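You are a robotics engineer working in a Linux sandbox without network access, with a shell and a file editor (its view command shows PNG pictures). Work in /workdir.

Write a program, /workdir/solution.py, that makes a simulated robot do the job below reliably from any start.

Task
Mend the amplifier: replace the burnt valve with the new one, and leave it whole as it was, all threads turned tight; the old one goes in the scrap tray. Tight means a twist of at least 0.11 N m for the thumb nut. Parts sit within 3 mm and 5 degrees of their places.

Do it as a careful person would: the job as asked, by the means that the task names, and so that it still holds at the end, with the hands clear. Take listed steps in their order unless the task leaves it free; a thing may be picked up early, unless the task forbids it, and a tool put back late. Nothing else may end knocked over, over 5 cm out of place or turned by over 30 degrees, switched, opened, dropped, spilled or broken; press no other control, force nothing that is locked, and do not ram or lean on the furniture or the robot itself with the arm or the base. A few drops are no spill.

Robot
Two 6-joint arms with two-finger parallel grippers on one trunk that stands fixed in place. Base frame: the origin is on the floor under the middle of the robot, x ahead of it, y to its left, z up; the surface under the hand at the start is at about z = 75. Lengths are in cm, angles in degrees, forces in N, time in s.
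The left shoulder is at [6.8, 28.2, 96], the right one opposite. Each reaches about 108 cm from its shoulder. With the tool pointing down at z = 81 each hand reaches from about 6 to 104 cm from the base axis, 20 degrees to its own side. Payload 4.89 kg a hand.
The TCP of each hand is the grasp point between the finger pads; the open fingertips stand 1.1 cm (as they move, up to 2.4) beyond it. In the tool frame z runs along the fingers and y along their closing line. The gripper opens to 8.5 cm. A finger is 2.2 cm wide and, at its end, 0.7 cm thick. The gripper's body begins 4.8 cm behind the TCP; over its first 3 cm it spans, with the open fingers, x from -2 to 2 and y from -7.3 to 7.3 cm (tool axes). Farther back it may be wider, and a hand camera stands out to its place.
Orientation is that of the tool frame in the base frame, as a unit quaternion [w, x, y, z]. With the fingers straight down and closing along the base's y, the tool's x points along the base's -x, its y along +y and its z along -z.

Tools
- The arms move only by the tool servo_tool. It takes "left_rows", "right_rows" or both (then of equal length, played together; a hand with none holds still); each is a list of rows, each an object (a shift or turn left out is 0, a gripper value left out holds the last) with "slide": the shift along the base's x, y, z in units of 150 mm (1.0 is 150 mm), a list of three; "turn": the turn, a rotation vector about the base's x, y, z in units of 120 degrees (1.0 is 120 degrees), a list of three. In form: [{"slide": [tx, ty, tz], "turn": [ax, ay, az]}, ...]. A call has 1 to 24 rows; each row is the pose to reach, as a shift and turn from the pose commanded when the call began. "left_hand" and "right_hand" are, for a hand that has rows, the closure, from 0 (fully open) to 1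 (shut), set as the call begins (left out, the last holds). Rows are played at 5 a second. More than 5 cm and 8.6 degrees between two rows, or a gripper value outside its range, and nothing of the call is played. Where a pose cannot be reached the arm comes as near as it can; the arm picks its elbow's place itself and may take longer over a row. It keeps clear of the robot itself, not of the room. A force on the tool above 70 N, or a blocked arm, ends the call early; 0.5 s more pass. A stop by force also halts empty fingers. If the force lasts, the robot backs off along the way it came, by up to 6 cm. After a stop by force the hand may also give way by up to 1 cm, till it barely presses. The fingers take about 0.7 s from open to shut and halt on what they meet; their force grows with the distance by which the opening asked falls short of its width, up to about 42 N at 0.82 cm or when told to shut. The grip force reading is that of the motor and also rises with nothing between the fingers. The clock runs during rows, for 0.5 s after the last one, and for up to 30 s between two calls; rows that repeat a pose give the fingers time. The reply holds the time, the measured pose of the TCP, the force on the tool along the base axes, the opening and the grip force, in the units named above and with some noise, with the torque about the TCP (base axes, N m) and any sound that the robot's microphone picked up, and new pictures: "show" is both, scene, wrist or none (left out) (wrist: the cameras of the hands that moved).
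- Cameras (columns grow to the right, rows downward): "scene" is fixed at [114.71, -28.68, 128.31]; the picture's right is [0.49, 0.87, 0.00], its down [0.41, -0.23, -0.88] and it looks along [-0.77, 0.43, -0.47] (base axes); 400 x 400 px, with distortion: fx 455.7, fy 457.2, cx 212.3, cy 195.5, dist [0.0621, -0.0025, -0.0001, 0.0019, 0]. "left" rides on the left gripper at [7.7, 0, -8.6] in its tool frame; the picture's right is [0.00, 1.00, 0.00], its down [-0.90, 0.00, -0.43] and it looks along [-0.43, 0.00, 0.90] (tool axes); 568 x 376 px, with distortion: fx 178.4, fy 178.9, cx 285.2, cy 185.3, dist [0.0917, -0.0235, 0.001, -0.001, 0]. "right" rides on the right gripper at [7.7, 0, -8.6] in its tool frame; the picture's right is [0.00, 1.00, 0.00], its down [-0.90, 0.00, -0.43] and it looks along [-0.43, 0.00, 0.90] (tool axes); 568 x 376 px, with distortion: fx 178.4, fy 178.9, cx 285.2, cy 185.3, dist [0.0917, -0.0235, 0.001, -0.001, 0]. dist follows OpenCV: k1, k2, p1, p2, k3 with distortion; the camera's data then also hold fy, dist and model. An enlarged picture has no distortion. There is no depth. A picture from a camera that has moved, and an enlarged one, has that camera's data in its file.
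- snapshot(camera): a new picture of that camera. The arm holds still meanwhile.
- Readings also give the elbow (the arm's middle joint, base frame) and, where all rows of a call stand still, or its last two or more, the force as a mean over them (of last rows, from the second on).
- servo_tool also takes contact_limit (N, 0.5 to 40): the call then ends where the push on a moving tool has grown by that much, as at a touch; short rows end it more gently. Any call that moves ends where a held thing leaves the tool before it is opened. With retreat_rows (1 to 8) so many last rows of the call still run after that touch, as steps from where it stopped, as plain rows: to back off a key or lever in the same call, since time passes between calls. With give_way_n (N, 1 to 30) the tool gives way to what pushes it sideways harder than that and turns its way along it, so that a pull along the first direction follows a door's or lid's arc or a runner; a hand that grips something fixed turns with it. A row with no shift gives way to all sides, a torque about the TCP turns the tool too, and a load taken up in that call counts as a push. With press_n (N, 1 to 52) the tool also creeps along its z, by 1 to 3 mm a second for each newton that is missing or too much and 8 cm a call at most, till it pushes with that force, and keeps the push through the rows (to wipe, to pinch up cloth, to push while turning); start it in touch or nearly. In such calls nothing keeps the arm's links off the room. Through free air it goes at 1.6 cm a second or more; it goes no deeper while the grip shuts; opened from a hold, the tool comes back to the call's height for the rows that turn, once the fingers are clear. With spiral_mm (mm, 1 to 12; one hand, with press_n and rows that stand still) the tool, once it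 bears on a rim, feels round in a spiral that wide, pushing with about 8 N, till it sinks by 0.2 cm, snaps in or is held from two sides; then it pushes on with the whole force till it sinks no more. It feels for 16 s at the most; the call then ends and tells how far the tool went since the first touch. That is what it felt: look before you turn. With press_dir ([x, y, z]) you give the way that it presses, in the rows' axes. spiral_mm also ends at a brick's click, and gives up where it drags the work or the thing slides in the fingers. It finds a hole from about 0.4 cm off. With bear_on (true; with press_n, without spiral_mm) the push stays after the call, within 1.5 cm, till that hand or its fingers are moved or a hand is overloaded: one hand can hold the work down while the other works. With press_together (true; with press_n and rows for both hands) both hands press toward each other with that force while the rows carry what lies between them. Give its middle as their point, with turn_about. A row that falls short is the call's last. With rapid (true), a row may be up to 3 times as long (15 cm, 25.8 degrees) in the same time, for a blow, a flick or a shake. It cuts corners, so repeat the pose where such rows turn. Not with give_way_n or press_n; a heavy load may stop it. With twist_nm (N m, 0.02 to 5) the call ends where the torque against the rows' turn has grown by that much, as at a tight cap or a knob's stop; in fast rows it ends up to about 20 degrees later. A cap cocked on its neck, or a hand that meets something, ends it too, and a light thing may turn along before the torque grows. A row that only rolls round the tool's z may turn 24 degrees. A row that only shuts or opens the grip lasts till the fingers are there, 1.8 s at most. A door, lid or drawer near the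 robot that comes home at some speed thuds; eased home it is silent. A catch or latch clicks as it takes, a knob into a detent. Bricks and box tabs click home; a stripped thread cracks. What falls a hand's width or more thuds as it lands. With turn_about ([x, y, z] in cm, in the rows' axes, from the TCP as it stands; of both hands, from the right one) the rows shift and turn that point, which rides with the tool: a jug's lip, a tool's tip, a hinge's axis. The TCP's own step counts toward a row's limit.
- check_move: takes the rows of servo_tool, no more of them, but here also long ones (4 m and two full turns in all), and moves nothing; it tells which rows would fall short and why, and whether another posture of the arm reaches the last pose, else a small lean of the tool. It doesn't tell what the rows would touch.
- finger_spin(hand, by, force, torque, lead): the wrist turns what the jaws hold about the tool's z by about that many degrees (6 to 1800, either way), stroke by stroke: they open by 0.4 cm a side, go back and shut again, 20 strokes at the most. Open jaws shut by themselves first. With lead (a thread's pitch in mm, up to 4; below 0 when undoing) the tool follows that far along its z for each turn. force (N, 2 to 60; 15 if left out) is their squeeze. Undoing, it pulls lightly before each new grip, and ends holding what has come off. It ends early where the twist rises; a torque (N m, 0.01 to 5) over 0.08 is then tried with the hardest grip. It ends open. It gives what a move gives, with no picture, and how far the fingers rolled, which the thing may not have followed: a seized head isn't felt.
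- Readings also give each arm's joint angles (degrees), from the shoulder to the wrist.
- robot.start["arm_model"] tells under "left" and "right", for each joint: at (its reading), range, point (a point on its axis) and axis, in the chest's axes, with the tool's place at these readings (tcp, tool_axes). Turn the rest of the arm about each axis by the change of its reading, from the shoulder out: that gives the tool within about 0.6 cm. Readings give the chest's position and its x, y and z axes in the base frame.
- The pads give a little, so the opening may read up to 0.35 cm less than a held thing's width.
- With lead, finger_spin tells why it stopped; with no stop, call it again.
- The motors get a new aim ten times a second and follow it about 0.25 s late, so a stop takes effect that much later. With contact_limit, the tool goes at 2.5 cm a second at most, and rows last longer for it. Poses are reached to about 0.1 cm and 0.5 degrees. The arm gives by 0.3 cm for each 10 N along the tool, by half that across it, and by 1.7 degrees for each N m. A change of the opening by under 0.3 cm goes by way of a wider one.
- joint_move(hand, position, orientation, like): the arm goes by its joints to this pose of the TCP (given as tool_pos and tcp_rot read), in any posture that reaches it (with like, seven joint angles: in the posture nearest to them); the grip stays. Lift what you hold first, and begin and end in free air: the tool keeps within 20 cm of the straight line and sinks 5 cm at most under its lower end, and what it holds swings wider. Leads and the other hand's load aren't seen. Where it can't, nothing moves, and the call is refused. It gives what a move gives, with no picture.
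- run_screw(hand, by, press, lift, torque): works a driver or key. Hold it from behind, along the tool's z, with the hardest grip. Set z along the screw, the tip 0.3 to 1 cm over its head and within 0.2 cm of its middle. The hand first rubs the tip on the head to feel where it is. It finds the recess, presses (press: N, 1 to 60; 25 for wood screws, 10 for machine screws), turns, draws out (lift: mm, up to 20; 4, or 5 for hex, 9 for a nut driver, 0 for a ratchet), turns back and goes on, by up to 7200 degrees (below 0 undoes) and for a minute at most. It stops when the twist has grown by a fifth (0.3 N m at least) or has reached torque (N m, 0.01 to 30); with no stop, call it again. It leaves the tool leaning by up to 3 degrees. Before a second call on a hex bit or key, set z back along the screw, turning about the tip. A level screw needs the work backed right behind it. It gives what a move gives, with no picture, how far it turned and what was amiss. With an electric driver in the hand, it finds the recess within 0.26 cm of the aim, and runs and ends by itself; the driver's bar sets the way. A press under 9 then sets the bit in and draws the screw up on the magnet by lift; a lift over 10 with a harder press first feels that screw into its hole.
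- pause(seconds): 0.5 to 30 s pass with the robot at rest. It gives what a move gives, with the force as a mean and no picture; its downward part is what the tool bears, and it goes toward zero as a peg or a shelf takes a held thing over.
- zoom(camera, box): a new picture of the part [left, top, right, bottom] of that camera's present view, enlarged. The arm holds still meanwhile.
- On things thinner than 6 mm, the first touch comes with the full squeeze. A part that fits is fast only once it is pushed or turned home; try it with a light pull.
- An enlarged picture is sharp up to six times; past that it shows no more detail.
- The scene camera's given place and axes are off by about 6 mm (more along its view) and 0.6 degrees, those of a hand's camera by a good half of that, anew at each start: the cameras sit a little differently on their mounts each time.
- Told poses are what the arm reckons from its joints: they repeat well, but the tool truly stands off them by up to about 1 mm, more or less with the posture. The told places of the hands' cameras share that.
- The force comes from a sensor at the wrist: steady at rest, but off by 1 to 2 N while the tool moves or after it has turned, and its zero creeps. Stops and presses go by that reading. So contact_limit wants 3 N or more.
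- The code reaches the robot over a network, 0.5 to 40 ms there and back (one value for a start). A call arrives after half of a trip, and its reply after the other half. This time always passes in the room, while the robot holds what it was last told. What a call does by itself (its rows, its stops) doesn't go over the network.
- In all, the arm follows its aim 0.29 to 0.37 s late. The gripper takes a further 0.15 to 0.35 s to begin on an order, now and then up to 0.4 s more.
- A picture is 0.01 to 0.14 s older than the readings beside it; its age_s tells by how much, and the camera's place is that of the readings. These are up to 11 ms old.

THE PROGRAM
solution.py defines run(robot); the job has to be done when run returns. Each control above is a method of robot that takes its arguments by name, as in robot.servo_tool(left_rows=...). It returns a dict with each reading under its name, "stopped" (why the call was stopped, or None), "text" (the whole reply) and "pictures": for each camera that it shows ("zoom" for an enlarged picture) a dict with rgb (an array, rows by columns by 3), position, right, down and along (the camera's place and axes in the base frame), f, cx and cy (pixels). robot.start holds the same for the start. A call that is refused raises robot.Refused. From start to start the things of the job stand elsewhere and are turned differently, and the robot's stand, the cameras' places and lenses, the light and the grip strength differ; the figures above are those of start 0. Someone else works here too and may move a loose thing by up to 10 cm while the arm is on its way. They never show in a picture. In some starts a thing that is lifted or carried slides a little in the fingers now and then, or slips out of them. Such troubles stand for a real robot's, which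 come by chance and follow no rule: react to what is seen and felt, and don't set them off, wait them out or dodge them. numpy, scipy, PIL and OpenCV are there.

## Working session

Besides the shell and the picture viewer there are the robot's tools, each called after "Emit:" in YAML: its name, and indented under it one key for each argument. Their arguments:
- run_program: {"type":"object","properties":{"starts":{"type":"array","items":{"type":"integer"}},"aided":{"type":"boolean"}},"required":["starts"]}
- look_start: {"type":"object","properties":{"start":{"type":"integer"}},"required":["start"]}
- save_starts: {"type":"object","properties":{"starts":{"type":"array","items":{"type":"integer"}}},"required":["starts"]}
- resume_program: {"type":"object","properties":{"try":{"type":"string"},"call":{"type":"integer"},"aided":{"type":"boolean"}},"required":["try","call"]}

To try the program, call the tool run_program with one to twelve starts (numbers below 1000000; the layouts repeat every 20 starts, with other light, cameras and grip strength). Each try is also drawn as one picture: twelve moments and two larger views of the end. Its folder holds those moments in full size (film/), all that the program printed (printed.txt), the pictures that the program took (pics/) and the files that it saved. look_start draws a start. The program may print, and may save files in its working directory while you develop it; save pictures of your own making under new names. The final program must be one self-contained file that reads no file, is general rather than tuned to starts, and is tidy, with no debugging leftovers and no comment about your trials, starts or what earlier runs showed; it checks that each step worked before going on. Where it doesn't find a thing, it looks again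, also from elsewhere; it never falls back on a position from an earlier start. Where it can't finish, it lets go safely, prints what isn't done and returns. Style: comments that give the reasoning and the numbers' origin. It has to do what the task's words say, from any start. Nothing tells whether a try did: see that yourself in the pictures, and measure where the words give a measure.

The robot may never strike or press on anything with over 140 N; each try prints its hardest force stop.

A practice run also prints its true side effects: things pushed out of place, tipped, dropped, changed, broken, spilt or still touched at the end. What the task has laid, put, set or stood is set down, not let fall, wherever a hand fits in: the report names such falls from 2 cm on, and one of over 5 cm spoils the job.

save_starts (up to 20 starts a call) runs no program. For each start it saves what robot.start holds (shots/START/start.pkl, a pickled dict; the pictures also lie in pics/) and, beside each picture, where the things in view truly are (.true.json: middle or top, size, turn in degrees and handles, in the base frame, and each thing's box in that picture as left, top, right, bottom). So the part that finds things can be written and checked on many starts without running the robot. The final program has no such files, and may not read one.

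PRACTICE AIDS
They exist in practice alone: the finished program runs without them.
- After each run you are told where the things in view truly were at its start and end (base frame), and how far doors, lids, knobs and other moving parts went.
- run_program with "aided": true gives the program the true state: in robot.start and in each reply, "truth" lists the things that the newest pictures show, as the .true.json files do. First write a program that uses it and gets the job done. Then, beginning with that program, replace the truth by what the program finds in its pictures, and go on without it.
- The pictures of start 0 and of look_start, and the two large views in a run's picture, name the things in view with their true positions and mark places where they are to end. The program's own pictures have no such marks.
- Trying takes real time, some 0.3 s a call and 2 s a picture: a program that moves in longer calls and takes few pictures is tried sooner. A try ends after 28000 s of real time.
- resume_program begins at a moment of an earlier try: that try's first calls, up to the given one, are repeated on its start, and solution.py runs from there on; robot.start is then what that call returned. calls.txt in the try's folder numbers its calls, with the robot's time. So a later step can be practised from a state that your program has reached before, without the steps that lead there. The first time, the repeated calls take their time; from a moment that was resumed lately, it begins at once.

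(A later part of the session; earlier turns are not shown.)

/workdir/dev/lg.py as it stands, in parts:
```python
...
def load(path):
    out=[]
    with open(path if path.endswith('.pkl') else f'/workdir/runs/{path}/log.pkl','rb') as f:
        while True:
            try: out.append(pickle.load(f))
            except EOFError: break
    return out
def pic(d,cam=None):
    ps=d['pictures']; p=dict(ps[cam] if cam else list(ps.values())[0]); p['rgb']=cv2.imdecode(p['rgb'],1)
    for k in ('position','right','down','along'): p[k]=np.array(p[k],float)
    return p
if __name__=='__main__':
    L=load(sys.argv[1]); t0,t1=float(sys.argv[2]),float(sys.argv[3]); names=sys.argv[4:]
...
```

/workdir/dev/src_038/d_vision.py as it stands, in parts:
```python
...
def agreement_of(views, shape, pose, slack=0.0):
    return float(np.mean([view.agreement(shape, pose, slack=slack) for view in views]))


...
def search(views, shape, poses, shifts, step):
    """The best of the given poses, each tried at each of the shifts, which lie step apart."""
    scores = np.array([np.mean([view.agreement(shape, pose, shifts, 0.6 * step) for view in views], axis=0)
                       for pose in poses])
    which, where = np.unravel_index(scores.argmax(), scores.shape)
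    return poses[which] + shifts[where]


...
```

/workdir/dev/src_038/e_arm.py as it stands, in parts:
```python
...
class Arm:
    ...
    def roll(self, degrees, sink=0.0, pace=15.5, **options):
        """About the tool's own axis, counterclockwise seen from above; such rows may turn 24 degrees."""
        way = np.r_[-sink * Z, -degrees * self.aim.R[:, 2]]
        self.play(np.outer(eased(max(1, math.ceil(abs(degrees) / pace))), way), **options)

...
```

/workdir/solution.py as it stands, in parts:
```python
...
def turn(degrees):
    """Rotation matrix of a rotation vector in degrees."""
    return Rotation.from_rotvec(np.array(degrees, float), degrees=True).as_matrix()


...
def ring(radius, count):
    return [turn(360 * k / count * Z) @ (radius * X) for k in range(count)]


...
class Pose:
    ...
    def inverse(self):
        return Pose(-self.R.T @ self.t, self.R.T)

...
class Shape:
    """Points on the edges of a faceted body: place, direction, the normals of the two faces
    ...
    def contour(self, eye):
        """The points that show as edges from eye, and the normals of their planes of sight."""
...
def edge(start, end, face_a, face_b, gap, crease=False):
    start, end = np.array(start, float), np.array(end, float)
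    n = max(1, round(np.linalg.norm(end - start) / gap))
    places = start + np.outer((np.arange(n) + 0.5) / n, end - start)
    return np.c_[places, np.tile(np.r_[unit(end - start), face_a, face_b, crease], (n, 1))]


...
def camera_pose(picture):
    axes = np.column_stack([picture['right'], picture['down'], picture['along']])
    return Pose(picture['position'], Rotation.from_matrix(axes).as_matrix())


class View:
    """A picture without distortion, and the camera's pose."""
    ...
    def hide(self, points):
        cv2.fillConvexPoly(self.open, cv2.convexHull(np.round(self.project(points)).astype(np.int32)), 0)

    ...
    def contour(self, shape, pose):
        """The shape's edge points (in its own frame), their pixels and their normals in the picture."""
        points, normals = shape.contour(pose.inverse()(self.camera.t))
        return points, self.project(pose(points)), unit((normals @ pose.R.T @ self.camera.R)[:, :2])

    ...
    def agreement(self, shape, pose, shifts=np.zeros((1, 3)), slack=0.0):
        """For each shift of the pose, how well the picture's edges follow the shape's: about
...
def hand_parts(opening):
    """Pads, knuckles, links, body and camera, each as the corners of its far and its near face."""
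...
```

View /workdir/view/key2.png

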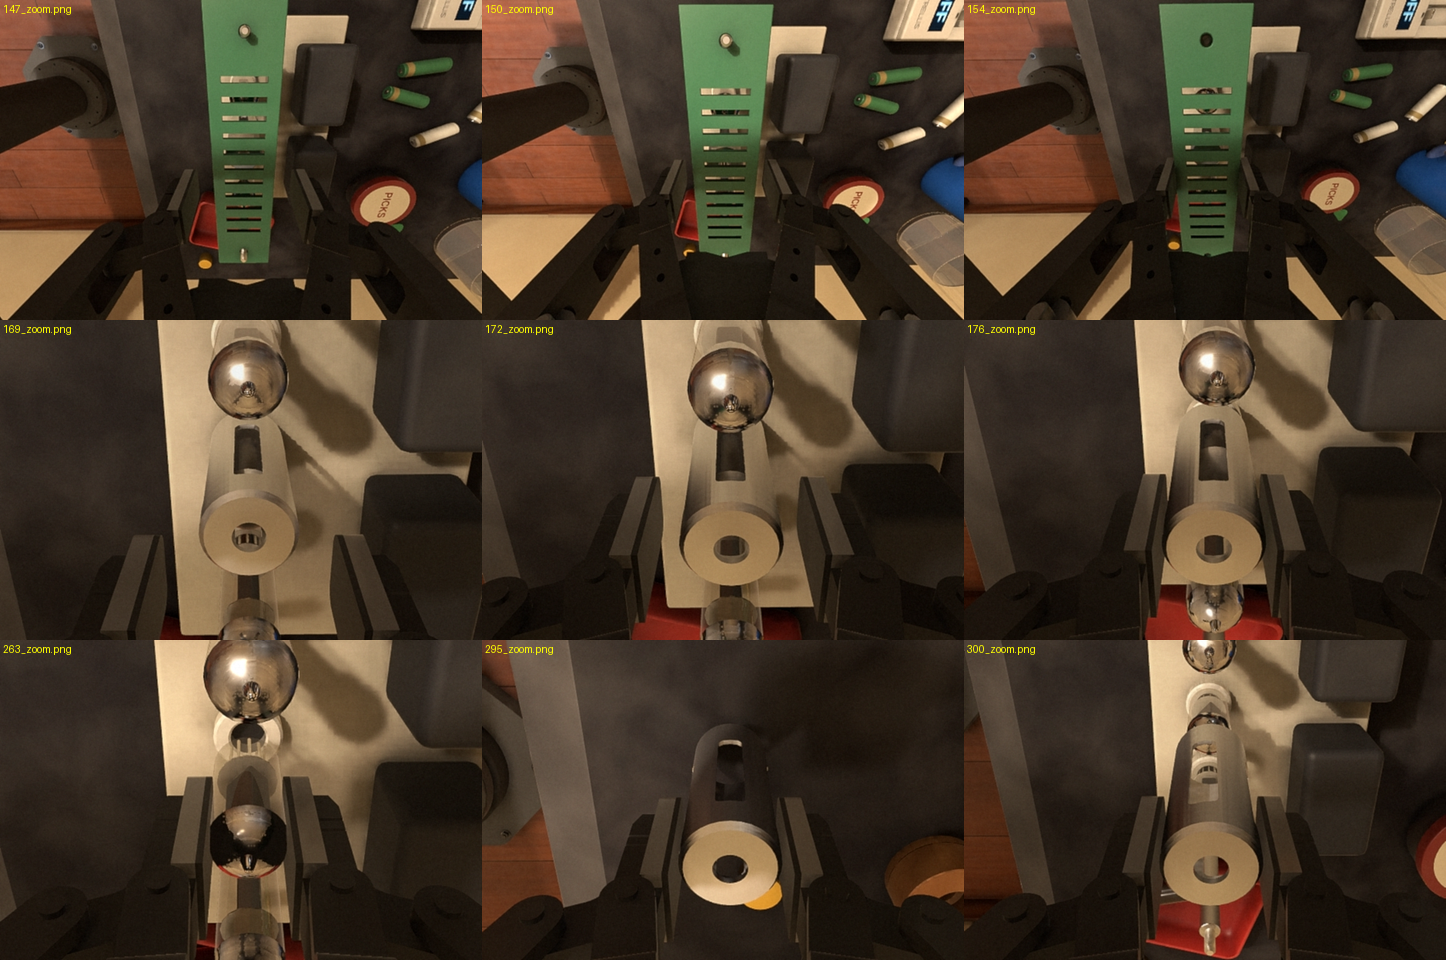

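```bash
cd /workdir && cat > dev/t37.py <<'E'
# collects the pictures of the can in the fingers, with its true pose
import sys,glob,pickle,os
sys.path.insert(0,'dev'); from lg import *
import re
out=[]
for d in sorted(glob.glob('runs/03[0-7]_*')+glob.glob('runs/02[5-9]_*')):
    if not os.path.exists(d+'/log.pkl') or not os.path.exists(d+'/state_1.pkl'): continue
    st=pickle.load(open(d+'/state_1.pkl','rb')); side=['left','right'][st['arm']]; mount=st['arms'][st['arm']][0]
    L=load(d+'/log.pkl')
    ev=[l for l in open(d+'/events.txt') if '= held' in l and 'ERR can' in l]
    for l in ev:
        n=int(l.split()[0]); name,tag,kw,r=L[n]
        if name!='zoom': continue
        ts=[t for t in r.get('truth') or [] if t['name']=='screening can']
        m=re.search(r'held \[(\S+) (\S+) (\S+) y(\S+) t(\S+)\]',l)
        if ts and float(m[5])>176: out.append((d,n,side,mount,{k:v for k,v in r.items() if k not in('truth','text')},ts[0],[float(x) for x in m.groups()],L[0][3]['pictures'][side],L[0][3][side+'_tool_pos'],L[0][3][side+'_tcp_rot']))
for i,o in enumerate(out): out[i]=(*o[:7],{k:v for k,v in o[7].items() if k!='rgb'},*o[8:])
pickle.dump(out,open('dev/cans.pkl','wb')); print(len(out))
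E
time python dev/t37.py
```

```text
171
real	0m10.806s
user	0m4.712s
sys	0m2.023s
```

```bash
cd /workdir && cat > dev/t38.py <<'E'
import sys,pickle
sys.path.insert(0,'dev'); sys.path.insert(0,'.')
from solution import *
from lg import pic
C=pickle.load(open('dev/cans.pkl','rb'))
def case(c):
    d,n,side,mount,r,t,h,lens,p0,q0=c
    p=pic(r); p['rgb']=p['rgb']
    v=View(p,Pose(*mount))
    w,x,y,z=q0; cam=Pose(p0,Rotation.from_quat([x,y,z,w]).as_matrix()).inverse()@camera_pose(lens)
    hand=v.told@cam.inverse()
    for part in hand_parts(r[side+'_width'])[:-2]: v.hide(hand(part.reshape(-1,3)))
    foot=hand(h[:3])
    return v,Pose(foot,turn((t['yaw']+90)*Z)),hand
def windows(w,z0,z1,r=1.44):
    rows=[]
    for out in ring(1,4):
        side=np.cross(Z,out); c=math.sqrt(r*r-w*w)*out
        for s in (1,-1): rows.append(edge(c+s*w*side+z0*Z,c+s*w*side+z1*Z,out,out,0.15,crease=True))
        for z in (z0,z1): rows.append(edge(r*out-0.7*w*side+z*Z,r*out+0.7*w*side+z*Z,out,out,0.15,crease=True))
    return Shape(*rows)
if __name__=='__main__':
    cs=[case(c) for c in C[::3]]
    best=[0.45,1.5,5]
    for _ in range(2):
      for k,rng in enumerate((np.arange(0.3,0.62,0.02),np.arange(0.5,3,0.1),np.arange(3.5,6.3,0.1))):
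        sc=[]
        for x in rng:
            b=list(best); b[k]=x; S=windows(*b)
            sc.append(np.mean([v.agreement(S,p) for v,p,_ in cs]))
        best[k]=rng[np.argmax(sc)]; print(k,best,np.round(sc,2))
    S=windows(*best); ims=[]
    for v,p,_ in cs[:36:3]:
        im=v.rgb.copy()
        for u in v.contour(S,p)[1]: cv2.circle(im,tuple(np.round(u).astype(int)),1,(0,255,0),-1)
        ims.append(im[60:330,170:400])
    cv2.imwrite('view/win.png',np.vstack([np.hstack(ims[:6]),np.hstack(ims[6:])])[...,::-1])
E
python dev/t38.py
```

```text
Traceback (most recent call last):
  File "/workdir/dev/t38.py", line 23, in <module>
    cs=[case(c) for c in C[::3]]
        ~~~~^^^
  File "/workdir/dev/t38.py", line 12, in case
    for part in hand_parts(r[side+'_width'])[:-2]: v.hide(hand(part.reshape(-1,3)))
                           ~^^^^^^^^^^^^^^^
KeyError: 'left_width'
```

View /workdir/view/win.png

```text
The path /workdir/view/win.png does not exist. Please provide a valid path.
```

```bash
cd /workdir && sed -i "s/r\[side+'_width'\]/2.75/" dev/t38.py && python dev/t38.py
```

```text
0 [np.float64(0.4400000000000001), 1.5, 5] [0.14 0.14 0.19 0.31 0.48 0.65 0.75 0.79 0.78 0.71 0.53 0.34 0.27 0.27
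 0.28 0.25]
1 [np.float64(0.4400000000000001), np.float64(1.8999999999999997), 5] [0.61 0.62 0.63 0.64 0.66 0.67 0.68 0.69 0.71 0.74 0.79 0.81 0.83 0.83
 0.84 0.83 0.8  0.77 0.76 0.75 0.76 0.76 0.75 0.74 0.72]
2 [np.float64(0.4400000000000001), np.float64(1.8999999999999997), np.float64(5.700000000000002)] [0.77 0.78 0.82 0.85 0.84 0.81 0.8  0.79 0.8  0.81 0.81 0.82 0.83 0.82
 0.83 0.84 0.84 0.84 0.85 0.84 0.84 0.85 0.88 0.87 0.82 0.78 0.76 0.75]
0 [np.float64(0.4400000000000001), np.float64(1.8999999999999997), np.float64(5.700000000000002)] [0.21 0.22 0.26 0.38 0.58 0.75 0.85 0.88 0.86 0.76 0.57 0.4  0.36 0.39
 0.4  0.37]
1 [np.float64(0.4400000000000001), np.float64(1.8999999999999997), np.float64(5.700000000000002)] [0.67 0.68 0.69 0.7  0.71 0.72 0.73 0.75 0.76 0.79 0.83 0.85 0.87 0.87
 0.88 0.87 0.85 0.82 0.82 0.82 0.82 0.82 0.82 0.8  0.79]
2 [np.float64(0.4400000000000001), np.float64(1.8999999999999997), np.float64(5.700000000000002)] [0.77 0.78 0.82 0.85 0.84 0.81 0.8  0.79 0.8  0.81 0.81 0.82 0.83 0.82
 0.83 0.84 0.84 0.84 0.85 0.84 0.84 0.85 0.88 0.87 0.82 0.78 0.76 0.75]
```

View /workdir/view/win.png

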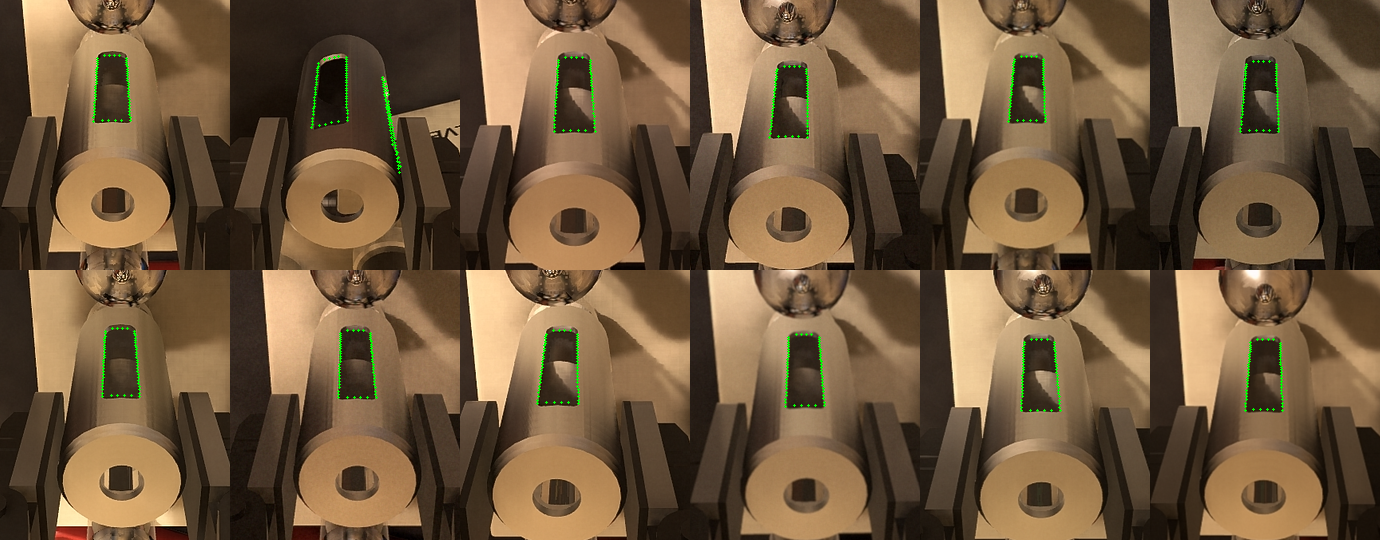

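```bash
cd /workdir && cat > dev/t39.py <<'E'
import sys; sys.path.insert(0,'dev')
from t38 import *
cs=[case(c) for c in C]
def loop(corners):
    return corners
A=windows(0.44,1.9,5.7)
corn=np.array([(1.37,-0.44,1.9),(1.37,0.44,1.9),(1.37,0.44,5.7),(1.37,-0.44,5.7)])
B=Shape(*(edge(R@a,R@b,R@X,R@X,0.15,crease=True) for R in (turn(y*Z) for y in range(0,360,90)) for a,b in zip(corn,np.roll(corn,1,axis=0))))
D=Shape(*(edge(1.44*out+1.9*Z,1.44*out+5.7*Z,out,out,0.15,crease=True) for out in (turn((y+s)*Z)@X for y in range(0,360,90) for s in (-18,18))))
rng=np.random.default_rng(0)
for name,S in (('A',A),('B',B),('D',D)):
    errs=[];ag=[];second=[]
    for v,p,hand in cs:
        g=p@Pose(R=turn(rng.uniform(-20,20)*Z))
        poses=[g@Pose(R=turn(y*Z)) for y in range(-45,45)]
        q=search([v],S,poses,np.zeros((1,3)),0.03)
        errs.append((q.yaw-p.yaw+45)%90-45); ag.append(agreement_of([v],S,q))
        second.append(max(agreement_of([v],S,x) for x in poses if abs((x.yaw-q.yaw+45)%90-45)>10))
    errs=np.array(errs);ag=np.array(ag);second=np.array(second)
    print(name,'sd',errs[abs(errs)<6].std().round(2),'mean',errs[abs(errs)<6].mean().round(2),'agreement',np.percentile(ag,[0,2,10,50]).round(2),'second',np.percentile(second,[50,90,100]).round(2))
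    for i in np.flatnonzero(abs(errs)>3): print('   ',C[i][0],C[i][1],C[i][5]['yaw'],C[i][5]['tilt'],errs[i].round(1),ag[i].round(2),second[i].round(2))
E
python dev/t39.py
```

```text
A sd 1.16 mean 0.12 agreement [0.44 0.47 0.5  0.71] second [0.43 0.5  0.61]
    runs/025_start102 174 -90.0 1 -41.4 0.52 0.5
    runs/025_start102 231 -92.0 0 -40.5 0.51 0.43
    runs/025_start102 346 -91.0 1 -35.9 0.48 0.45
    runs/029_start43 271 -90.0 0 42.4 0.49 0.44
    runs/029_start45 271 -97.0 0 -34.3 0.48 0.45
    runs/029_start50 269 -90.0 0 -40.9 0.47 0.42
    runs/029_start51 274 -90.0 0 3.6 0.55 0.44
    runs/031_start51 297 -90.0 0 4.9 0.47 0.45
    runs/031_start57 278 -90.0 0 4.4 0.45 0.44
    runs/031_start58 283 -90.0 0 5.4 0.55 0.46
    runs/031_start59 270 -97.0 0 -36.8 0.5 0.48
    runs/037_start67 323 -99.0 1 -38.2 0.48 0.48
    runs/037_start72 272 -104.0 0 -36.4 0.57 0.55
    runs/037_start76 270 -90.0 0 5.8 0.5 0.49
B sd 1.21 mean 0.1 agreement [0.44 0.45 0.49 0.7 ] second [0.39 0.46 0.57]
    runs/025_start102 174 -90.0 1 -40.7 0.49 0.49
    runs/025_start102 231 -92.0 0 -40.3 0.48 0.4
    runs/025_start102 346 -91.0 1 -35.4 0.44 0.42
    runs/029_start43 271 -90.0 0 -40.2 0.45 0.36
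    runs/029_start45 271 -97.0 0 -35.2 0.45 0.42
    runs/029_start50 269 -90.0 0 4.4 0.45 0.43
    runs/029_start51 274 -90.0 0 3.6 0.45 0.4
    runs/031_start51 297 -90.0 0 5.9 0.45 0.43
    runs/031_start57 278 -90.0 0 5.4 0.46 0.41
    runs/031_start58 283 -90.0 0 5.5 0.5 0.44
    runs/031_start59 270 -97.0 0 -4.0 0.53 0.48
    runs/037_start69 273 -90.0 0 -42.4 0.47 0.45
    runs/037_start76 270 -90.0 0 -35.5 0.46 0.43
D sd 1.18 mean 0.17 agreement [0.42 0.49 0.55 0.75] second [0.5  0.59 0.66]
    runs/025_start102 346 -91.0 1 5.8 0.64 0.55
    runs/029_start51 274 -90.0 0 3.9 0.66 0.53
    runs/031_start51 297 -90.0 0 5.2 0.69 0.53
    runs/031_start57 278 -90.0 0 4.4 0.66 0.55
    runs/031_start58 283 -90.0 0 5.4 0.68 0.57
    runs/037_start72 272 -104.0 0 -36.7 0.67 0.63
```

```bash
cd /workdir && cat > dev/t40.py <<'E'
import sys; sys.path.insert(0,'dev')
from t38 import *
want={('025_start102',174),('025_start102',346),('029_start43',271),('029_start45',271),('029_start50',269),('029_start51',274),('031_start51',297),('031_start57',278),('031_start58',283),('031_start59',270),('037_start72',272),('037_start76',270)}
S=windows(0.44,1.9,5.7); ims=[]
for c in C:
    if (c[0][5:],c[1]) in want:
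        v,p,_=case(c); im=v.rgb.copy()
        for u in v.contour(S,p)[1][::4]: cv2.circle(im,tuple(np.round(u).astype(int)),0,(0,255,0),-1)
        ims.append(im[60:330,170:400])
cv2.imwrite('view/win.png',np.vstack([np.hstack(ims[:6]),np.hstack(ims[6:])])[...,::-1])
E
python dev/t40.py
```

```text
(no output)
```

View /workdir/view/win.png

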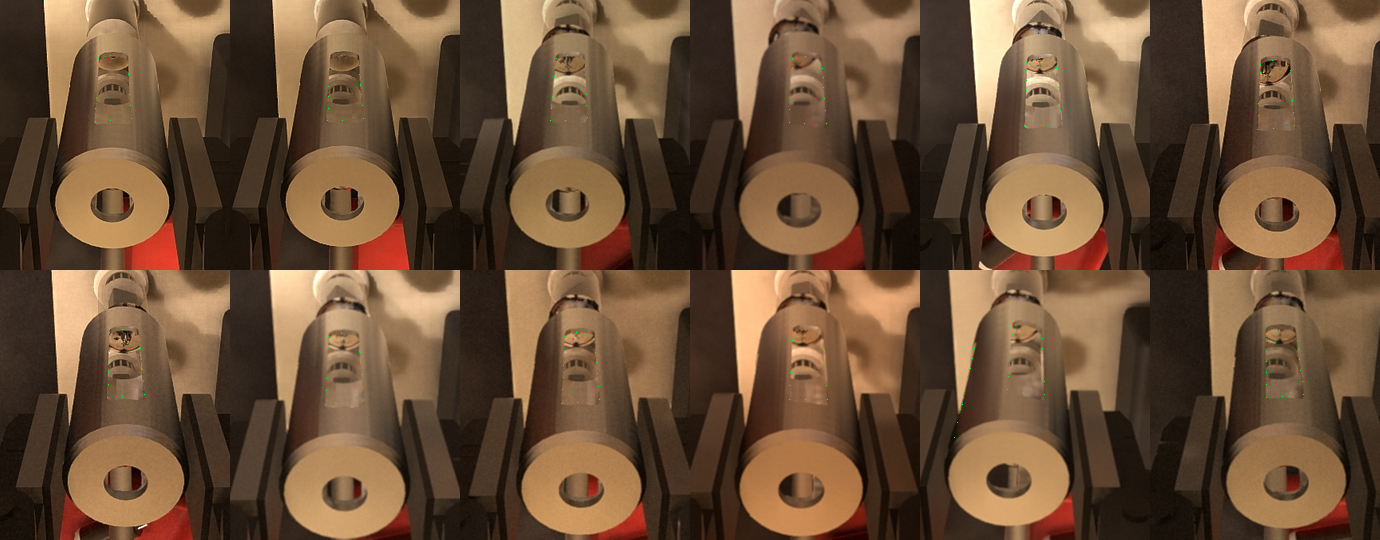

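```bash
cd /workdir && cmp solution.py dev/solution_038.py
```

```text
(no output)
```

Emit:
run_program:
  starts: [224,225,226,227,228,229,230,231,1005,2007,3010,4013]

```text
start 224: the program ran to its end; ended at 1505 s after 442 calls; force stops 0; side effects: none; picture: runs/039_start224/film.png
truly, at the start (base frame, cm): valve guard middle [61.0, 13.0, 87.2], turned -90.0 degrees; new valve middle [61.5, 40.4, 77.8], turned -11.0 degrees; power valve middle [61.0, 17.4, 83.1], turned -90.0 degrees; power valve middle [61.0, 8.6, 83.1], turned -90.0 degrees; screening can middle [61.0, 13.0, 82.7], turned -90.0 degrees; thumb nut middle [61.0, 21.5, 88.7], turned -90.0 degrees; thumb nut middle [61.0, 4.5, 88.7], turned -90.0 degrees; burnt valve middle [61.0, 13.0, 82.2], turned -90.0 degrees; scrap top [61.0, -4.2, 75.4], turned 164.0 degrees; drive middle [81.8, 44.0, 80.8], turned -90.0 degrees; copy button middle [82.5, 56.2, 80.5], slid to -0.0 (shut 0.0, open 0.2); drive middle [86.0, 44.0, 80.8], turned -90.0 degrees; pen middle [75.9, 55.4, 75.4], turned -93.0 degrees; valve holder middle [65.0, 30.0, 76.2], turned -90.0 degrees; marker middle [75.8, 34.8, 75.7], turned -86.0 degrees; scrap tray middle [61.0, -4.2, 76.4], turned 164.0 degrees
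truly, at the end (base frame, cm): valve guard middle [61.0, 13.0, 87.2], turned -90.0 degrees; new valve middle [61.0, 13.0, 82.2], turned -8.0 degrees; power valve middle [61.0, 17.4, 83.1], turned -90.0 degrees; power valve middle [61.0, 8.6, 83.1], turned -90.0 degrees; screening can middle [61.0, 13.0, 82.7], turned -90.0 degrees; thumb nut middle [61.0, 21.5, 88.7], turned -62.0 degrees; thumb nut middle [61.0, 4.5, 88.7], turned -78.0 degrees; burnt valve middle [61.2, -4.8, 76.5], turned 136.0 degrees; scrap top [61.0, -4.2, 75.4], turned 164.0 degrees; valve holder middle [65.0, 30.0, 76.2], turned -90.0 degrees
truly, parts that move: copy button slides from 0 (shut) to 2 (open) mm: -0 at the start, -0 to -0 on the way, -0 at the end; dock switch turns from -12 (shut) to 12 (open) degrees: -12 at the start, -12 to -12 on the way, -12 at the end; second spring contact slides from 0 (shut) to 4 (open) mm: -0 at the start, -0 to -0 on the way, -0 at the end; charger switch turns from -12 (shut) to 12 (open) degrees: -12 at the start, -12 to -12 on the way, -12 at the end; first spring contact slides from 0 (shut) to 4 (open) mm: -0 at the start, -0 to -0 on the way, -0 at the end
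The left nut has borne a twist of 0.23 N m.
The right nut has borne a twist of 0.26 N m.
The amplifier is mended.

start 225: the program ran to its end; ended at 1469 s after 440 calls; force stops 0; side effects: none; picture: runs/039_start225/film.png
truly, at the start (base frame, cm): valve guard middle [66.0, 13.0, 87.2], turned -90.0 degrees; new valve middle [59.6, 0.6, 77.8], turned 40.0 degrees; power valve middle [66.0, 17.4, 83.1], turned -90.0 degrees; power valve middle [66.0, 8.6, 83.1], turned -90.0 degrees; screening can middle [66.0, 13.0, 82.7], turned -90.0 degrees; thumb nut middle [66.0, 21.5, 88.7], turned -90.0 degrees; thumb nut middle [66.0, 4.5, 88.7], turned -90.0 degrees; burnt valve middle [66.0, 13.0, 82.2], turned -90.0 degrees; scrap top [70.0, -7.0, 75.4], turned -90.0 degrees; scrap tray middle [70.0, -7.0, 76.4], turned -90.0 degrees; valve holder middle [70.0, 30.0, 76.2], turned -90.0 degrees; drive middle [86.8, 44.0, 80.8], turned -90.0 degrees; marker middle [80.8, 34.8, 75.7], turned -86.0 degrees; amplifier middle [69.0, 13.0, 81.9], turned -90.0 degrees; guitar pick middle [81.9, -6.9, 75.1], turned -90.0 degrees
truly, at the end (base frame, cm): valve guard middle [66.0, 13.0, 87.2], turned -90.0 degrees; new valve middle [66.0, 13.0, 82.2], turned 48.0 degrees; power valve middle [66.0, 17.4, 83.1], turned -90.0 degrees; power valve middle [66.0, 8.6, 83.1], turned -90.0 degrees; screening can middle [66.0, 13.0, 82.7], turned -90.0 degrees; thumb nut middle [66.0, 21.5, 88.7], turned -69.0 degrees; thumb nut middle [66.0, 4.5, 88.7], turned -60.0 degrees; burnt valve middle [69.7, -7.1, 76.5], turned 105.0 degrees; scrap top [70.0, -7.0, 75.4], turned -90.0 degrees
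truly, parts that move: charger switch turns from -12 (shut) to 12 (open) degrees: -12 at the start, -12 to -12 on the way, -12 at the end; second spring contact slides from 0 (shut) to 4 (open) mm: -0 at the start, -0 to -0 on the way, -0 at the end; first spring contact slides from 0 (shut) to 4 (open) mm: -0 at the start, -0 to -0 on the way, -0 at the end; copy button slides from 0 (shut) to 2 (open) mm: -0 at the start, -0 to -0 on the way, -0 at the end; dock switch turns from -12 (shut) to 12 (open) degrees: -12 at the start, -12 to -12 on the way, -12 at the end
The left nut has borne a twist of 0.25 N m.
The right nut has borne a twist of 0.22 N m.
The amplifier is mended.

start 226: the program ran to its end; ended at 1560 s after 492 calls; force stops 0; side effects: none; picture: runs/039_start226/film.png
truly, at the start (base frame, cm): valve guard middle [76.0, 18.0, 87.2], turned -90.0 degrees; new valve middle [84.8, 34.7, 77.8], turned -50.0 degrees; power valve middle [76.0, 22.4, 83.1], turned -90.0 degrees; power valve middle [76.0, 13.6, 83.1], turned -90.0 degrees; screening can middle [76.0, 18.0, 82.7], turned -90.0 degrees; thumb nut middle [76.0, 26.5, 88.7], turned -90.0 degrees; thumb nut middle [76.0, 9.5, 88.7], turned -90.0 degrees; burnt valve middle [76.0, 18.0, 82.2], turned -90.0 degrees; scrap top [74.9, -0.4, 75.4], turned 135.0 degrees; scrap tray middle [74.9, -0.4, 76.4], turned 135.0 degrees
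truly, at the end (base frame, cm): valve guard middle [75.9, 18.1, 87.2], turned -90.0 degrees; new valve middle [76.0, 18.0, 82.2], turned -129.0 degrees; power valve middle [76.0, 22.4, 83.1], turned -90.0 degrees; power valve middle [76.0, 13.6, 83.1], turned -90.0 degrees; screening can middle [76.0, 18.0, 82.7], turned -76.0 degrees; thumb nut middle [76.0, 26.5, 88.7], turned -66.0 degrees; thumb nut middle [76.0, 9.5, 88.7], turned -108.0 degrees; burnt valve middle [74.5, -0.1, 76.5], turned -91.0 degrees; scrap top [74.9, -0.4, 75.4], turned 135.0 degrees
truly, parts that move: second spring contact slides from 0 (shut) to 4 (open) mm: -0 at the start, -0 to -0 on the way, -0 at the end; charger switch turns from -12 (shut) to 12 (open) degrees: -12 at the start, -12 to -12 on the way, -12 at the end; first spring contact slides from 0 (shut) to 4 (open) mm: -0 at the start, -0 to -0 on the way, -0 at the end; copy button slides from 0 (shut) to 2 (open) mm: -0 at the start, -0 to -0 on the way, -0 at the end; dock switch turns from -12 (shut) to 12 (open) degrees: -12 at the start, -12 to -12 on the way, -12 at the end
the left nut is not where it was; trying again
The left nut has borne a twist of 0.22 N m.
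The right nut has borne a twist of 0.22 N m.
The amplifier is mended.

start 227: the program ran to its end; ended at 1453 s after 438 calls; force stops 0; side effects: none; picture: runs/039_start227/film.png
truly, at the start (base frame, cm): valve guard middle [66.0, -2.0, 87.2], turned -90.0 degrees; new valve middle [58.4, -7.2, 77.8], turned -124.0 degrees; power valve middle [66.0, 2.4, 83.1], turned -90.0 degrees; power valve middle [66.0, -6.4, 83.1], turned -90.0 degrees; screening can middle [66.0, -2.0, 82.7], turned -90.0 degrees; thumb nut middle [66.0, 6.5, 88.7], turned -90.0 degrees; thumb nut middle [66.0, -10.5, 88.7], turned -90.0 degrees; burnt valve middle [66.0, -2.0, 82.2], turned -90.0 degrees; scrap top [70.0, -22.0, 75.4], turned -90.0 degrees; valve holder middle [70.0, 15.0, 76.2], turned -90.0 degrees; marker middle [80.8, 19.8, 75.7], turned -86.0 degrees; drive middle [86.8, 29.0, 80.8], turned -90.0 degrees; charger switch middle [85.7, 13.6, 78.0], turned to -12.0 degrees (shut -12.0, open 12.0); amplifier middle [69.0, -2.0, 81.9], turned -90.0 degrees; drive middle [91.0, 29.0, 80.8], turned -90.0 degrees; first spring contact middle [88.5, 13.0, 77.6], slid to -0.0 (shut 0.0, open 0.4)
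truly, at the end (base frame, cm): valve guard middle [65.9, -2.0, 87.2], turned -90.0 degrees; new valve middle [65.9, -2.0, 82.1], turned 173.0 degrees; power valve middle [65.9, 2.4, 83.1], turned -90.0 degrees; power valve middle [65.9, -6.4, 83.1], turned -90.0 degrees; screening can middle [65.9, -2.0, 82.7], turned -90.0 degrees; thumb nut middle [65.9, 6.5, 88.7], turned -58.0 degrees; thumb nut middle [65.9, -10.5, 88.7], turned -71.0 degrees; burnt valve middle [69.8, -21.8, 76.5], turned -76.0 degrees; scrap top [70.0, -22.0, 75.4], turned -90.0 degrees
truly, parts that move: charger switch turns from -12 (shut) to 12 (open) degrees: -12 at the start, -12 to -12 on the way, -12 at the end; first spring contact slides from 0 (shut) to 4 (open) mm: -0 at the start, -0 to -0 on the way, -0 at the end; second spring contact slides from 0 (shut) to 4 (open) mm: -0 at the start, -0 to -0 on the way, -0 at the end; copy button slides from 0 (shut) to 2 (open) mm: -0 at the start, -0 to -0 on the way, -0 at the end; dock switch turns from -12 (shut) to 12 (open) degrees: -12 at the start, -12 to -12 on the way, -12 at the end
The left nut has borne a twist of 0.26 N m.
The right nut has borne a twist of 0.23 N m.
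The amplifier is mended.

start 228: the program ran to its end; ended at 1559 s after 481 calls; force stops 0; side effects: none; picture: runs/039_start228/film.png
truly, at the start (base frame, cm): valve guard middle [61.0, 3.0, 87.2], turned -90.0 degrees; new valve middle [58.4, 19.2, 77.8], turned -108.0 degrees; power valve middle [61.0, 7.4, 83.1], turned -90.0 degrees; power valve middle [61.0, -1.4, 83.1], turned -90.0 degrees; screening can middle [61.0, 3.0, 82.7], turned -90.0 degrees; thumb nut middle [61.0, 11.5, 88.7], turned -90.0 degrees; thumb nut middle [61.0, -5.5, 88.7], turned -90.0 degrees; burnt valve middle [61.0, 3.0, 82.2], turned -90.0 degrees; scrap top [65.0, -17.0, 75.4], turned -90.0 degrees; valve holder middle [65.0, 20.0, 76.2], turned -90.0 degrees; scrap tray middle [65.0, -17.0, 76.4], turned -90.0 degrees
truly, at the end (base frame, cm): valve guard middle [61.0, 3.1, 87.2], turned -90.0 degrees; new valve middle [61.0, 3.0, 82.2], turned -104.0 degrees; power valve middle [61.0, 7.4, 83.1], turned -90.0 degrees; power valve middle [61.0, -1.4, 83.1], turned -90.0 degrees; screening can middle [61.0, 3.0, 82.7], turned -102.0 degrees; thumb nut middle [61.0, 11.5, 88.7], turned -76.0 degrees; thumb nut middle [61.0, -5.5, 88.7], turned -70.0 degrees; burnt valve middle [64.8, -17.0, 76.5], turned 106.0 degrees; scrap top [65.0, -17.0, 75.4], turned -90.0 degrees; valve holder middle [65.0, 20.0, 76.2], turned -90.0 degrees
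truly, parts that move: charger switch turns from -12 (shut) to 12 (open) degrees: -12 at the start, -12 to -12 on the way, -12 at the end; second spring contact slides from 0 (shut) to 4 (open) mm: -0 at the start, -0 to -0 on the way, -0 at the end; first spring contact slides from 0 (shut) to 4 (open) mm: -0 at the start, -0 to -0 on the way, -0 at the end; copy button slides from 0 (shut) to 2 (open) mm: -0 at the start, -0 to -0 on the way, -0 at the end; dock switch turns from -12 (shut) to 12 (open) degrees: -12 at the start, -12 to -12 on the way, -12 at the end
the hand met something on its way down; trying again
the guard is not where it was; trying again
The left nut has borne a twist of 0.20 N m.
The right nut has borne a twist of 0.21 N m.
The amplifier is mended.

start 229: the program ran to its end; ended at 1485 s after 446 calls; force stops 0; side effects: none; picture: runs/039_start229/film.png
truly, at the start (base frame, cm): valve guard middle [66.0, -2.0, 87.2], turned -90.0 degrees; new valve middle [58.1, 8.3, 77.8], turned 4.0 degrees; power valve middle [66.0, 2.4, 83.1], turned -90.0 degrees; power valve middle [66.0, -6.4, 83.1], turned -90.0 degrees; screening can middle [66.0, -2.0, 82.7], turned -90.0 degrees; thumb nut middle [66.0, 6.5, 88.7], turned -90.0 degrees; thumb nut middle [66.0, -10.5, 88.7], turned -90.0 degrees; burnt valve middle [66.0, -2.0, 82.2], turned -90.0 degrees; scrap top [65.9, -19.4, 75.4], turned -22.0 degrees; valve holder middle [70.0, 15.0, 76.2], turned -90.0 degrees; amplifier middle [69.0, -2.0, 81.9], turned -90.0 degrees; scrap tray middle [65.9, -19.4, 76.4], turned -22.0 degrees
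truly, at the end (base frame, cm): valve guard middle [66.0, -2.0, 87.2], turned -90.0 degrees; new valve middle [66.0, -2.0, 82.1], turned -73.0 degrees; power valve middle [66.0, 2.4, 83.1], turned -90.0 degrees; power valve middle [66.0, -6.4, 83.1], turned -90.0 degrees; screening can middle [66.0, -2.0, 82.7], turned -102.0 degrees; thumb nut middle [66.0, 6.5, 88.7], turned -55.0 degrees; thumb nut middle [66.0, -10.5, 88.7], turned -115.0 degrees; burnt valve middle [65.4, -19.3, 76.5], turned -46.0 degrees; scrap top [65.9, -19.4, 75.4], turned -22.0 degrees
truly, parts that move: charger switch turns from -12 (shut) to 12 (open) degrees: -12 at the start, -12 to -12 on the way, -12 at the end; second spring contact slides from 0 (shut) to 4 (open) mm: -0 at the start, -0 to -0 on the way, -0 at the end; first spring contact slides from 0 (shut) to 4 (open) mm: -0 at the start, -0 to -0 on the way, -0 at the end; copy button slides from 0 (shut) to 2 (open) mm: -0 at the start, -0 to -0 on the way, -0 at the end; dock switch turns from -12 (shut) to 12 (open) degrees: -12 at the start, -12 to -12 on the way, -12 at the end
The left nut has borne a twist of 0.22 N m.
The right nut has borne a twist of 0.23 N m.
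The amplifier is mended.

start 230: the program ran to its end; ended at 1498 s after 441 calls; force stops 0; side effects: none; picture: runs/039_start230/film.png
truly, at the start (base frame, cm): valve guard middle [71.0, 13.0, 87.2], turned -90.0 degrees; new valve middle [72.2, 36.6, 77.8], turned -133.0 degrees; power valve middle [71.0, 17.4, 83.1], turned -90.0 degrees; power valve middle [71.0, 8.6, 83.1], turned -90.0 degrees; screening can middle [71.0, 13.0, 82.7], turned -90.0 degrees; thumb nut middle [71.0, 21.5, 88.7], turned -90.0 degrees; thumb nut middle [71.0, 4.5, 88.7], turned -90.0 degrees; burnt valve middle [71.0, 13.0, 82.2], turned -90.0 degrees; scrap top [69.2, -4.3, 75.4], turned -17.0 degrees
truly, at the end (base frame, cm): valve guard middle [71.0, 13.0, 87.2], turned -89.0 degrees; new valve middle [71.0, 13.0, 82.2], turned -134.0 degrees; power valve middle [71.0, 17.4, 83.1], turned -90.0 degrees; power valve middle [71.0, 8.6, 83.1], turned -90.0 degrees; screening can middle [71.0, 13.0, 82.7], turned -90.0 degrees; thumb nut middle [71.0, 21.5, 88.7], turned -53.0 degrees; thumb nut middle [71.0, 4.5, 88.7], turned -58.0 degrees; burnt valve middle [69.1, -4.7, 76.5], turned 121.0 degrees; scrap top [69.2, -4.3, 75.4], turned -17.0 degrees
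truly, parts that move: second spring contact slides from 0 (shut) to 4 (open) mm: -0 at the start, -0 to -0 on the way, -0 at the end; charger switch turns from -12 (shut) to 12 (open) degrees: -12 at the start, -12 to -12 on the way, -12 at the end; first spring contact slides from 0 (shut) to 4 (open) mm: -0 at the start, -0 to -0 on the way, -0 at the end; dock switch turns from -12 (shut) to 12 (open) degrees: -12 at the start, -12 to -12 on the way, -12 at the end
The left nut has borne a twist of 0.25 N m.
The right nut has borne a twist of 0.22 N m.
The amplifier is mended.

start 231: the program ran to its end; ended at 1464 s after 423 calls; force stops 0; side effects: none; picture: runs/039_start231/film.png
truly, at the start (base frame, cm): valve guard middle [76.0, 13.0, 87.2], turned -90.0 degrees; new valve middle [66.9, 21.4, 77.8], turned 157.0 degrees; power valve middle [76.0, 17.4, 83.1], turned -90.0 degrees; power valve middle [76.0, 8.6, 83.1], turned -90.0 degrees; screening can middle [76.0, 13.0, 82.7], turned -90.0 degrees; thumb nut middle [76.0, 21.5, 88.7], turned -90.0 degrees; thumb nut middle [76.0, 4.5, 88.7], turned -90.0 degrees; burnt valve middle [76.0, 13.0, 82.2], turned -90.0 degrees; scrap top [75.2, -5.0, 75.4], turned -19.0 degrees; valve holder middle [80.0, 30.0, 76.2], turned -90.0 degrees; amplifier middle [79.0, 13.0, 81.9], turned -90.0 degrees
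truly, at the end (base frame, cm): valve guard middle [76.0, 13.0, 87.2], turned -90.0 degrees; new valve middle [76.0, 13.0, 82.1], turned 156.0 degrees; power valve middle [76.0, 17.4, 83.1], turned -90.0 degrees; power valve middle [76.0, 8.6, 83.1], turned -90.0 degrees; screening can middle [76.0, 13.0, 82.7], turned -90.0 degrees; thumb nut middle [76.0, 21.5, 88.7], turned -56.0 degrees; thumb nut middle [76.0, 4.5, 88.7], turned -88.0 degrees; burnt valve middle [74.9, -5.2, 76.5], turned -60.0 degrees; scrap top [75.2, -5.0, 75.4], turned -19.0 degrees
truly, parts that move: charger switch turns from -12 (shut) to 12 (open) degrees: -12 at the start, -12 to -12 on the way, -12 at the end; second spring contact slides from 0 (shut) to 4 (open) mm: -0 at the start, -0 to -0 on the way, -0 at the end; first spring contact slides from 0 (shut) to 4 (open) mm: -0 at the start, -0 to -0 on the way, -0 at the end; dock switch turns from -12 (shut) to 12 (open) degrees: -12 at the start, -12 to -12 on the way, -12 at the end
The left nut has borne a twist of 0.23 N m.
The right nut has borne a twist of 0.20 N m.
The amplifier is mended.

start 1005: the program ran to its end; ended at 1410 s after 431 calls; force stops 0; side effects: none; picture: runs/039_start1005/film.png
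truly, at the start (base frame, cm): valve guard middle [66.0, 13.0, 87.2], turned -90.0 degrees; new valve middle [59.6, 0.6, 77.8], turned 40.0 degrees; power valve middle [66.0, 17.4, 83.1], turned -90.0 degrees; power valve middle [66.0, 8.6, 83.1], turned -90.0 degrees; screening can middle [66.0, 13.0, 82.7], turned -90.0 degrees; thumb nut middle [66.0, 21.5, 88.7], turned -90.0 degrees; thumb nut middle [66.0, 4.5, 88.7], turned -90.0 degrees; burnt valve middle [66.0, 13.0, 82.2], turned -90.0 degrees; scrap top [70.0, -7.0, 75.4], turned -90.0 degrees; valve holder middle [70.0, 30.0, 76.2], turned -90.0 degrees; amplifier middle [69.0, 13.0, 81.9], turned -90.0 degrees; marker middle [80.8, 34.9, 75.7], turned -86.0 degrees; drive middle [86.8, 44.0, 80.8], turned -90.0 degrees
truly, at the end (base frame, cm): valve guard middle [66.0, 13.0, 87.2], turned -90.0 degrees; new valve middle [66.0, 13.0, 82.2], turned 38.0 degrees; power valve middle [66.0, 17.4, 83.1], turned -90.0 degrees; power valve middle [66.0, 8.6, 83.1], turned -90.0 degrees; screening can middle [66.0, 13.0, 82.7], turned -83.0 degrees; thumb nut middle [66.0, 21.5, 88.7], turned -63.0 degrees; thumb nut middle [66.0, 4.5, 88.7], turned 123.0 degrees; burnt valve middle [69.6, -7.1, 76.5], turned -76.0 degrees; scrap top [70.0, -7.0, 75.4], turned -90.0 degrees
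truly, parts that move: second spring contact slides from 0 (shut) to 4 (open) mm: -0 at the start, -0 to -0 on the way, -0 at the end; charger switch turns from -12 (shut) to 12 (open) degrees: -12 at the start, -12 to -12 on the way, -12 at the end; first spring contact slides from 0 (shut) to 4 (open) mm: -0 at the start, -0 to -0 on the way, -0 at the end; dock switch turns from -12 (shut) to 12 (open) degrees: -12 at the start, -12 to -12 on the way, -12 at the end
The left nut has borne a twist of 0.23 N m.
The right nut has borne a twist of 0.23 N m.
The amplifier is mended.

start 2007: the program ran to its end; ended at 1468 s after 469 calls; force stops 0; side effects: none; picture: runs/039_start2007/film.png
truly, at the start (base frame, cm): valve guard middle [66.0, -2.0, 87.2], turned -90.0 degrees; new valve middle [58.4, -7.2, 77.8], turned -124.0 degrees; power valve middle [66.0, 2.4, 83.1], turned -90.0 degrees; power valve middle [66.0, -6.4, 83.1], turned -90.0 degrees; screening can middle [66.0, -2.0, 82.7], turned -90.0 degrees; thumb nut middle [66.0, 6.5, 88.7], turned -90.0 degrees; thumb nut middle [66.0, -10.5, 88.7], turned -90.0 degrees; burnt valve middle [66.0, -2.0, 82.2], turned -90.0 degrees; scrap top [70.0, -22.0, 75.4], turned -90.0 degrees; valve holder middle [70.0, 15.0, 76.2], turned -90.0 degrees; scrap tray middle [70.0, -22.0, 76.4], turned -90.0 degrees; drive middle [86.8, 29.0, 80.8], turned -90.0 degrees; marker middle [80.8, 19.8, 75.7], turned -86.0 degrees; amplifier middle [69.0, -2.0, 81.9], turned -90.0 degrees
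truly, at the end (base frame, cm): valve guard middle [66.0, -2.0, 87.2], turned -90.0 degrees; new valve middle [66.0, -2.0, 82.2], turned 174.0 degrees; power valve middle [66.0, 2.4, 83.1], turned -90.0 degrees; power valve middle [66.0, -6.4, 83.1], turned -90.0 degrees; screening can middle [66.0, -2.0, 82.7], turned -90.0 degrees; thumb nut middle [66.0, 6.5, 88.7], turned -58.0 degrees; thumb nut middle [66.0, -10.5, 88.7], turned -70.0 degrees; burnt valve middle [69.8, -22.1, 76.5], turned -76.0 degrees; scrap top [70.0, -22.0, 75.4], turned -90.0 degrees
truly, parts that move: charger switch turns from -12 (shut) to 12 (open) degrees: -12 at the start, -12 to -12 on the way, -12 at the end; second spring contact slides from 0 (shut) to 4 (open) mm: -0 at the start, -0 to -0 on the way, -0 at the end; first spring contact slides from 0 (shut) to 4 (open) mm: -0 at the start, -0 to -0 on the way, -0 at the end; copy button slides from 0 (shut) to 2 (open) mm: -0 at the start, -0 to -0 on the way, -0 at the end; dock switch turns from -12 (shut) to 12 (open) degrees: -12 at the start, -12 to -12 on the way, -12 at the end
The left nut has borne a twist of 0.21 N m.
The right nut has borne a twist of 0.23 N m.
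The amplifier is mended.

start 3010: the program ran to its end; ended at 1556 s after 459 calls; force stops 0; side effects: none; picture: runs/039_start3010/film.png
truly, at the start (base frame, cm): valve guard middle [71.0, 13.0, 87.2], turned -90.0 degrees; new valve middle [72.2, 36.6, 77.8], turned -133.0 degrees; power valve middle [71.0, 17.4, 83.1], turned -90.0 degrees; power valve middle [71.0, 8.6, 83.1], turned -90.0 degrees; screening can middle [71.0, 13.0, 82.7], turned -90.0 degrees; thumb nut middle [71.0, 21.5, 88.7], turned -90.0 degrees; thumb nut middle [71.0, 4.5, 88.7], turned -90.0 degrees; burnt valve middle [71.0, 13.0, 82.2], turned -90.0 degrees; scrap top [69.2, -4.3, 75.4], turned -17.0 degrees; scrap tray middle [69.2, -4.3, 76.4], turned -17.0 degrees
truly, at the end (base frame, cm): valve guard middle [71.0, 13.0, 87.2], turned -90.0 degrees; new valve middle [71.0, 13.0, 82.1], turned -132.0 degrees; power valve middle [71.0, 17.4, 83.1], turned -90.0 degrees; power valve middle [71.0, 8.6, 83.1], turned -90.0 degrees; screening can middle [71.0, 13.0, 82.7], turned -90.0 degrees; thumb nut middle [71.0, 21.5, 88.7], turned -60.0 degrees; thumb nut middle [70.9, 4.5, 88.7], turned 1.0 degrees; burnt valve middle [68.6, -3.6, 76.4], turned -77.0 degrees; scrap top [69.2, -4.3, 75.4], turned -17.0 degrees
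truly, parts that move: charger switch turns from -12 (shut) to 12 (open) degrees: -12 at the start, -12 to -12 on the way, -12 at the end; second spring contact slides from 0 (shut) to 4 (open) mm: -0 at the start, -0 to -0 on the way, -0 at the end; first spring contact slides from 0 (shut) to 4 (open) mm: -0 at the start, -0 to -0 on the way, -0 at the end; copy button slides from 0 (shut) to 2 (open) mm: -0 at the start, -0 to -0 on the way, -0 at the end; dock switch turns from -12 (shut) to 12 (open) degrees: -12 at the start, -12 to -12 on the way, -12 at the end
The left nut has borne a twist of 0.27 N m.
The right nut has borne a twist of 0.25 N m.
The amplifier is mended.

start 4013: the program ran to its end; ended at 1429 s after 454 calls; force stops 0; side effects: none; picture: runs/039_start4013/film.png
truly, at the start (base frame, cm): valve guard middle [66.0, 13.0, 87.2], turned -90.0 degrees; new valve middle [80.0, 21.1, 77.8], turned -67.0 degrees; power valve middle [66.0, 17.4, 83.1], turned -90.0 degrees; power valve middle [66.0, 8.6, 83.1], turned -90.0 degrees; screening can middle [66.0, 13.0, 82.7], turned -90.0 degrees; thumb nut middle [66.0, 21.5, 88.7], turned -90.0 degrees; thumb nut middle [66.0, 4.5, 88.7], turned -90.0 degrees; burnt valve middle [66.0, 13.0, 82.2], turned -90.0 degrees; scrap top [70.0, -7.0, 75.4], turned -90.0 degrees; valve holder middle [70.0, 30.0, 76.2], turned -90.0 degrees; scrap tray middle [70.0, -7.0, 76.4], turned -90.0 degrees; amplifier middle [69.0, 13.0, 81.9], turned -90.0 degrees
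truly, at the end (base frame, cm): valve guard middle [66.0, 13.0, 87.2], turned -91.0 degrees; new valve middle [66.0, 13.0, 82.1], turned -149.0 degrees; power valve middle [66.0, 17.4, 83.1], turned -90.0 degrees; power valve middle [66.0, 8.6, 83.1], turned -90.0 degrees; screening can middle [66.0, 13.0, 82.7], turned -89.0 degrees; thumb nut middle [66.0, 21.5, 88.7], turned -64.0 degrees; thumb nut middle [66.0, 4.5, 88.7], turned 30.0 degrees; burnt valve middle [69.9, -7.5, 76.5], turned 106.0 degrees; scrap top [70.0, -7.0, 75.4], turned -90.0 degrees
truly, parts that move: charger switch turns from -12 (shut) to 12 (open) degrees: -12 at the start, -12 to -12 on the way, -12 at the end; second spring contact slides from 0 (shut) to 4 (open) mm: -0 at the start, -0 to -0 on the way, -0 at the end; first spring contact slides from 0 (shut) to 4 (open) mm: -0 at the start, -0 to -0 on the way, -0 at the end; copy button slides from 0 (shut) to 2 (open) mm: -0 at the start, -0 to -0 on the way, -0 at the end; dock switch turns from -12 (shut) to 12 (open) degrees: -12 at the start, -12 to -12 on the way, -12 at the end
The left nut has borne a twist of 0.26 N m.
The right nut has borne a twist of 0.24 N m.
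The amplifier is mended.
```

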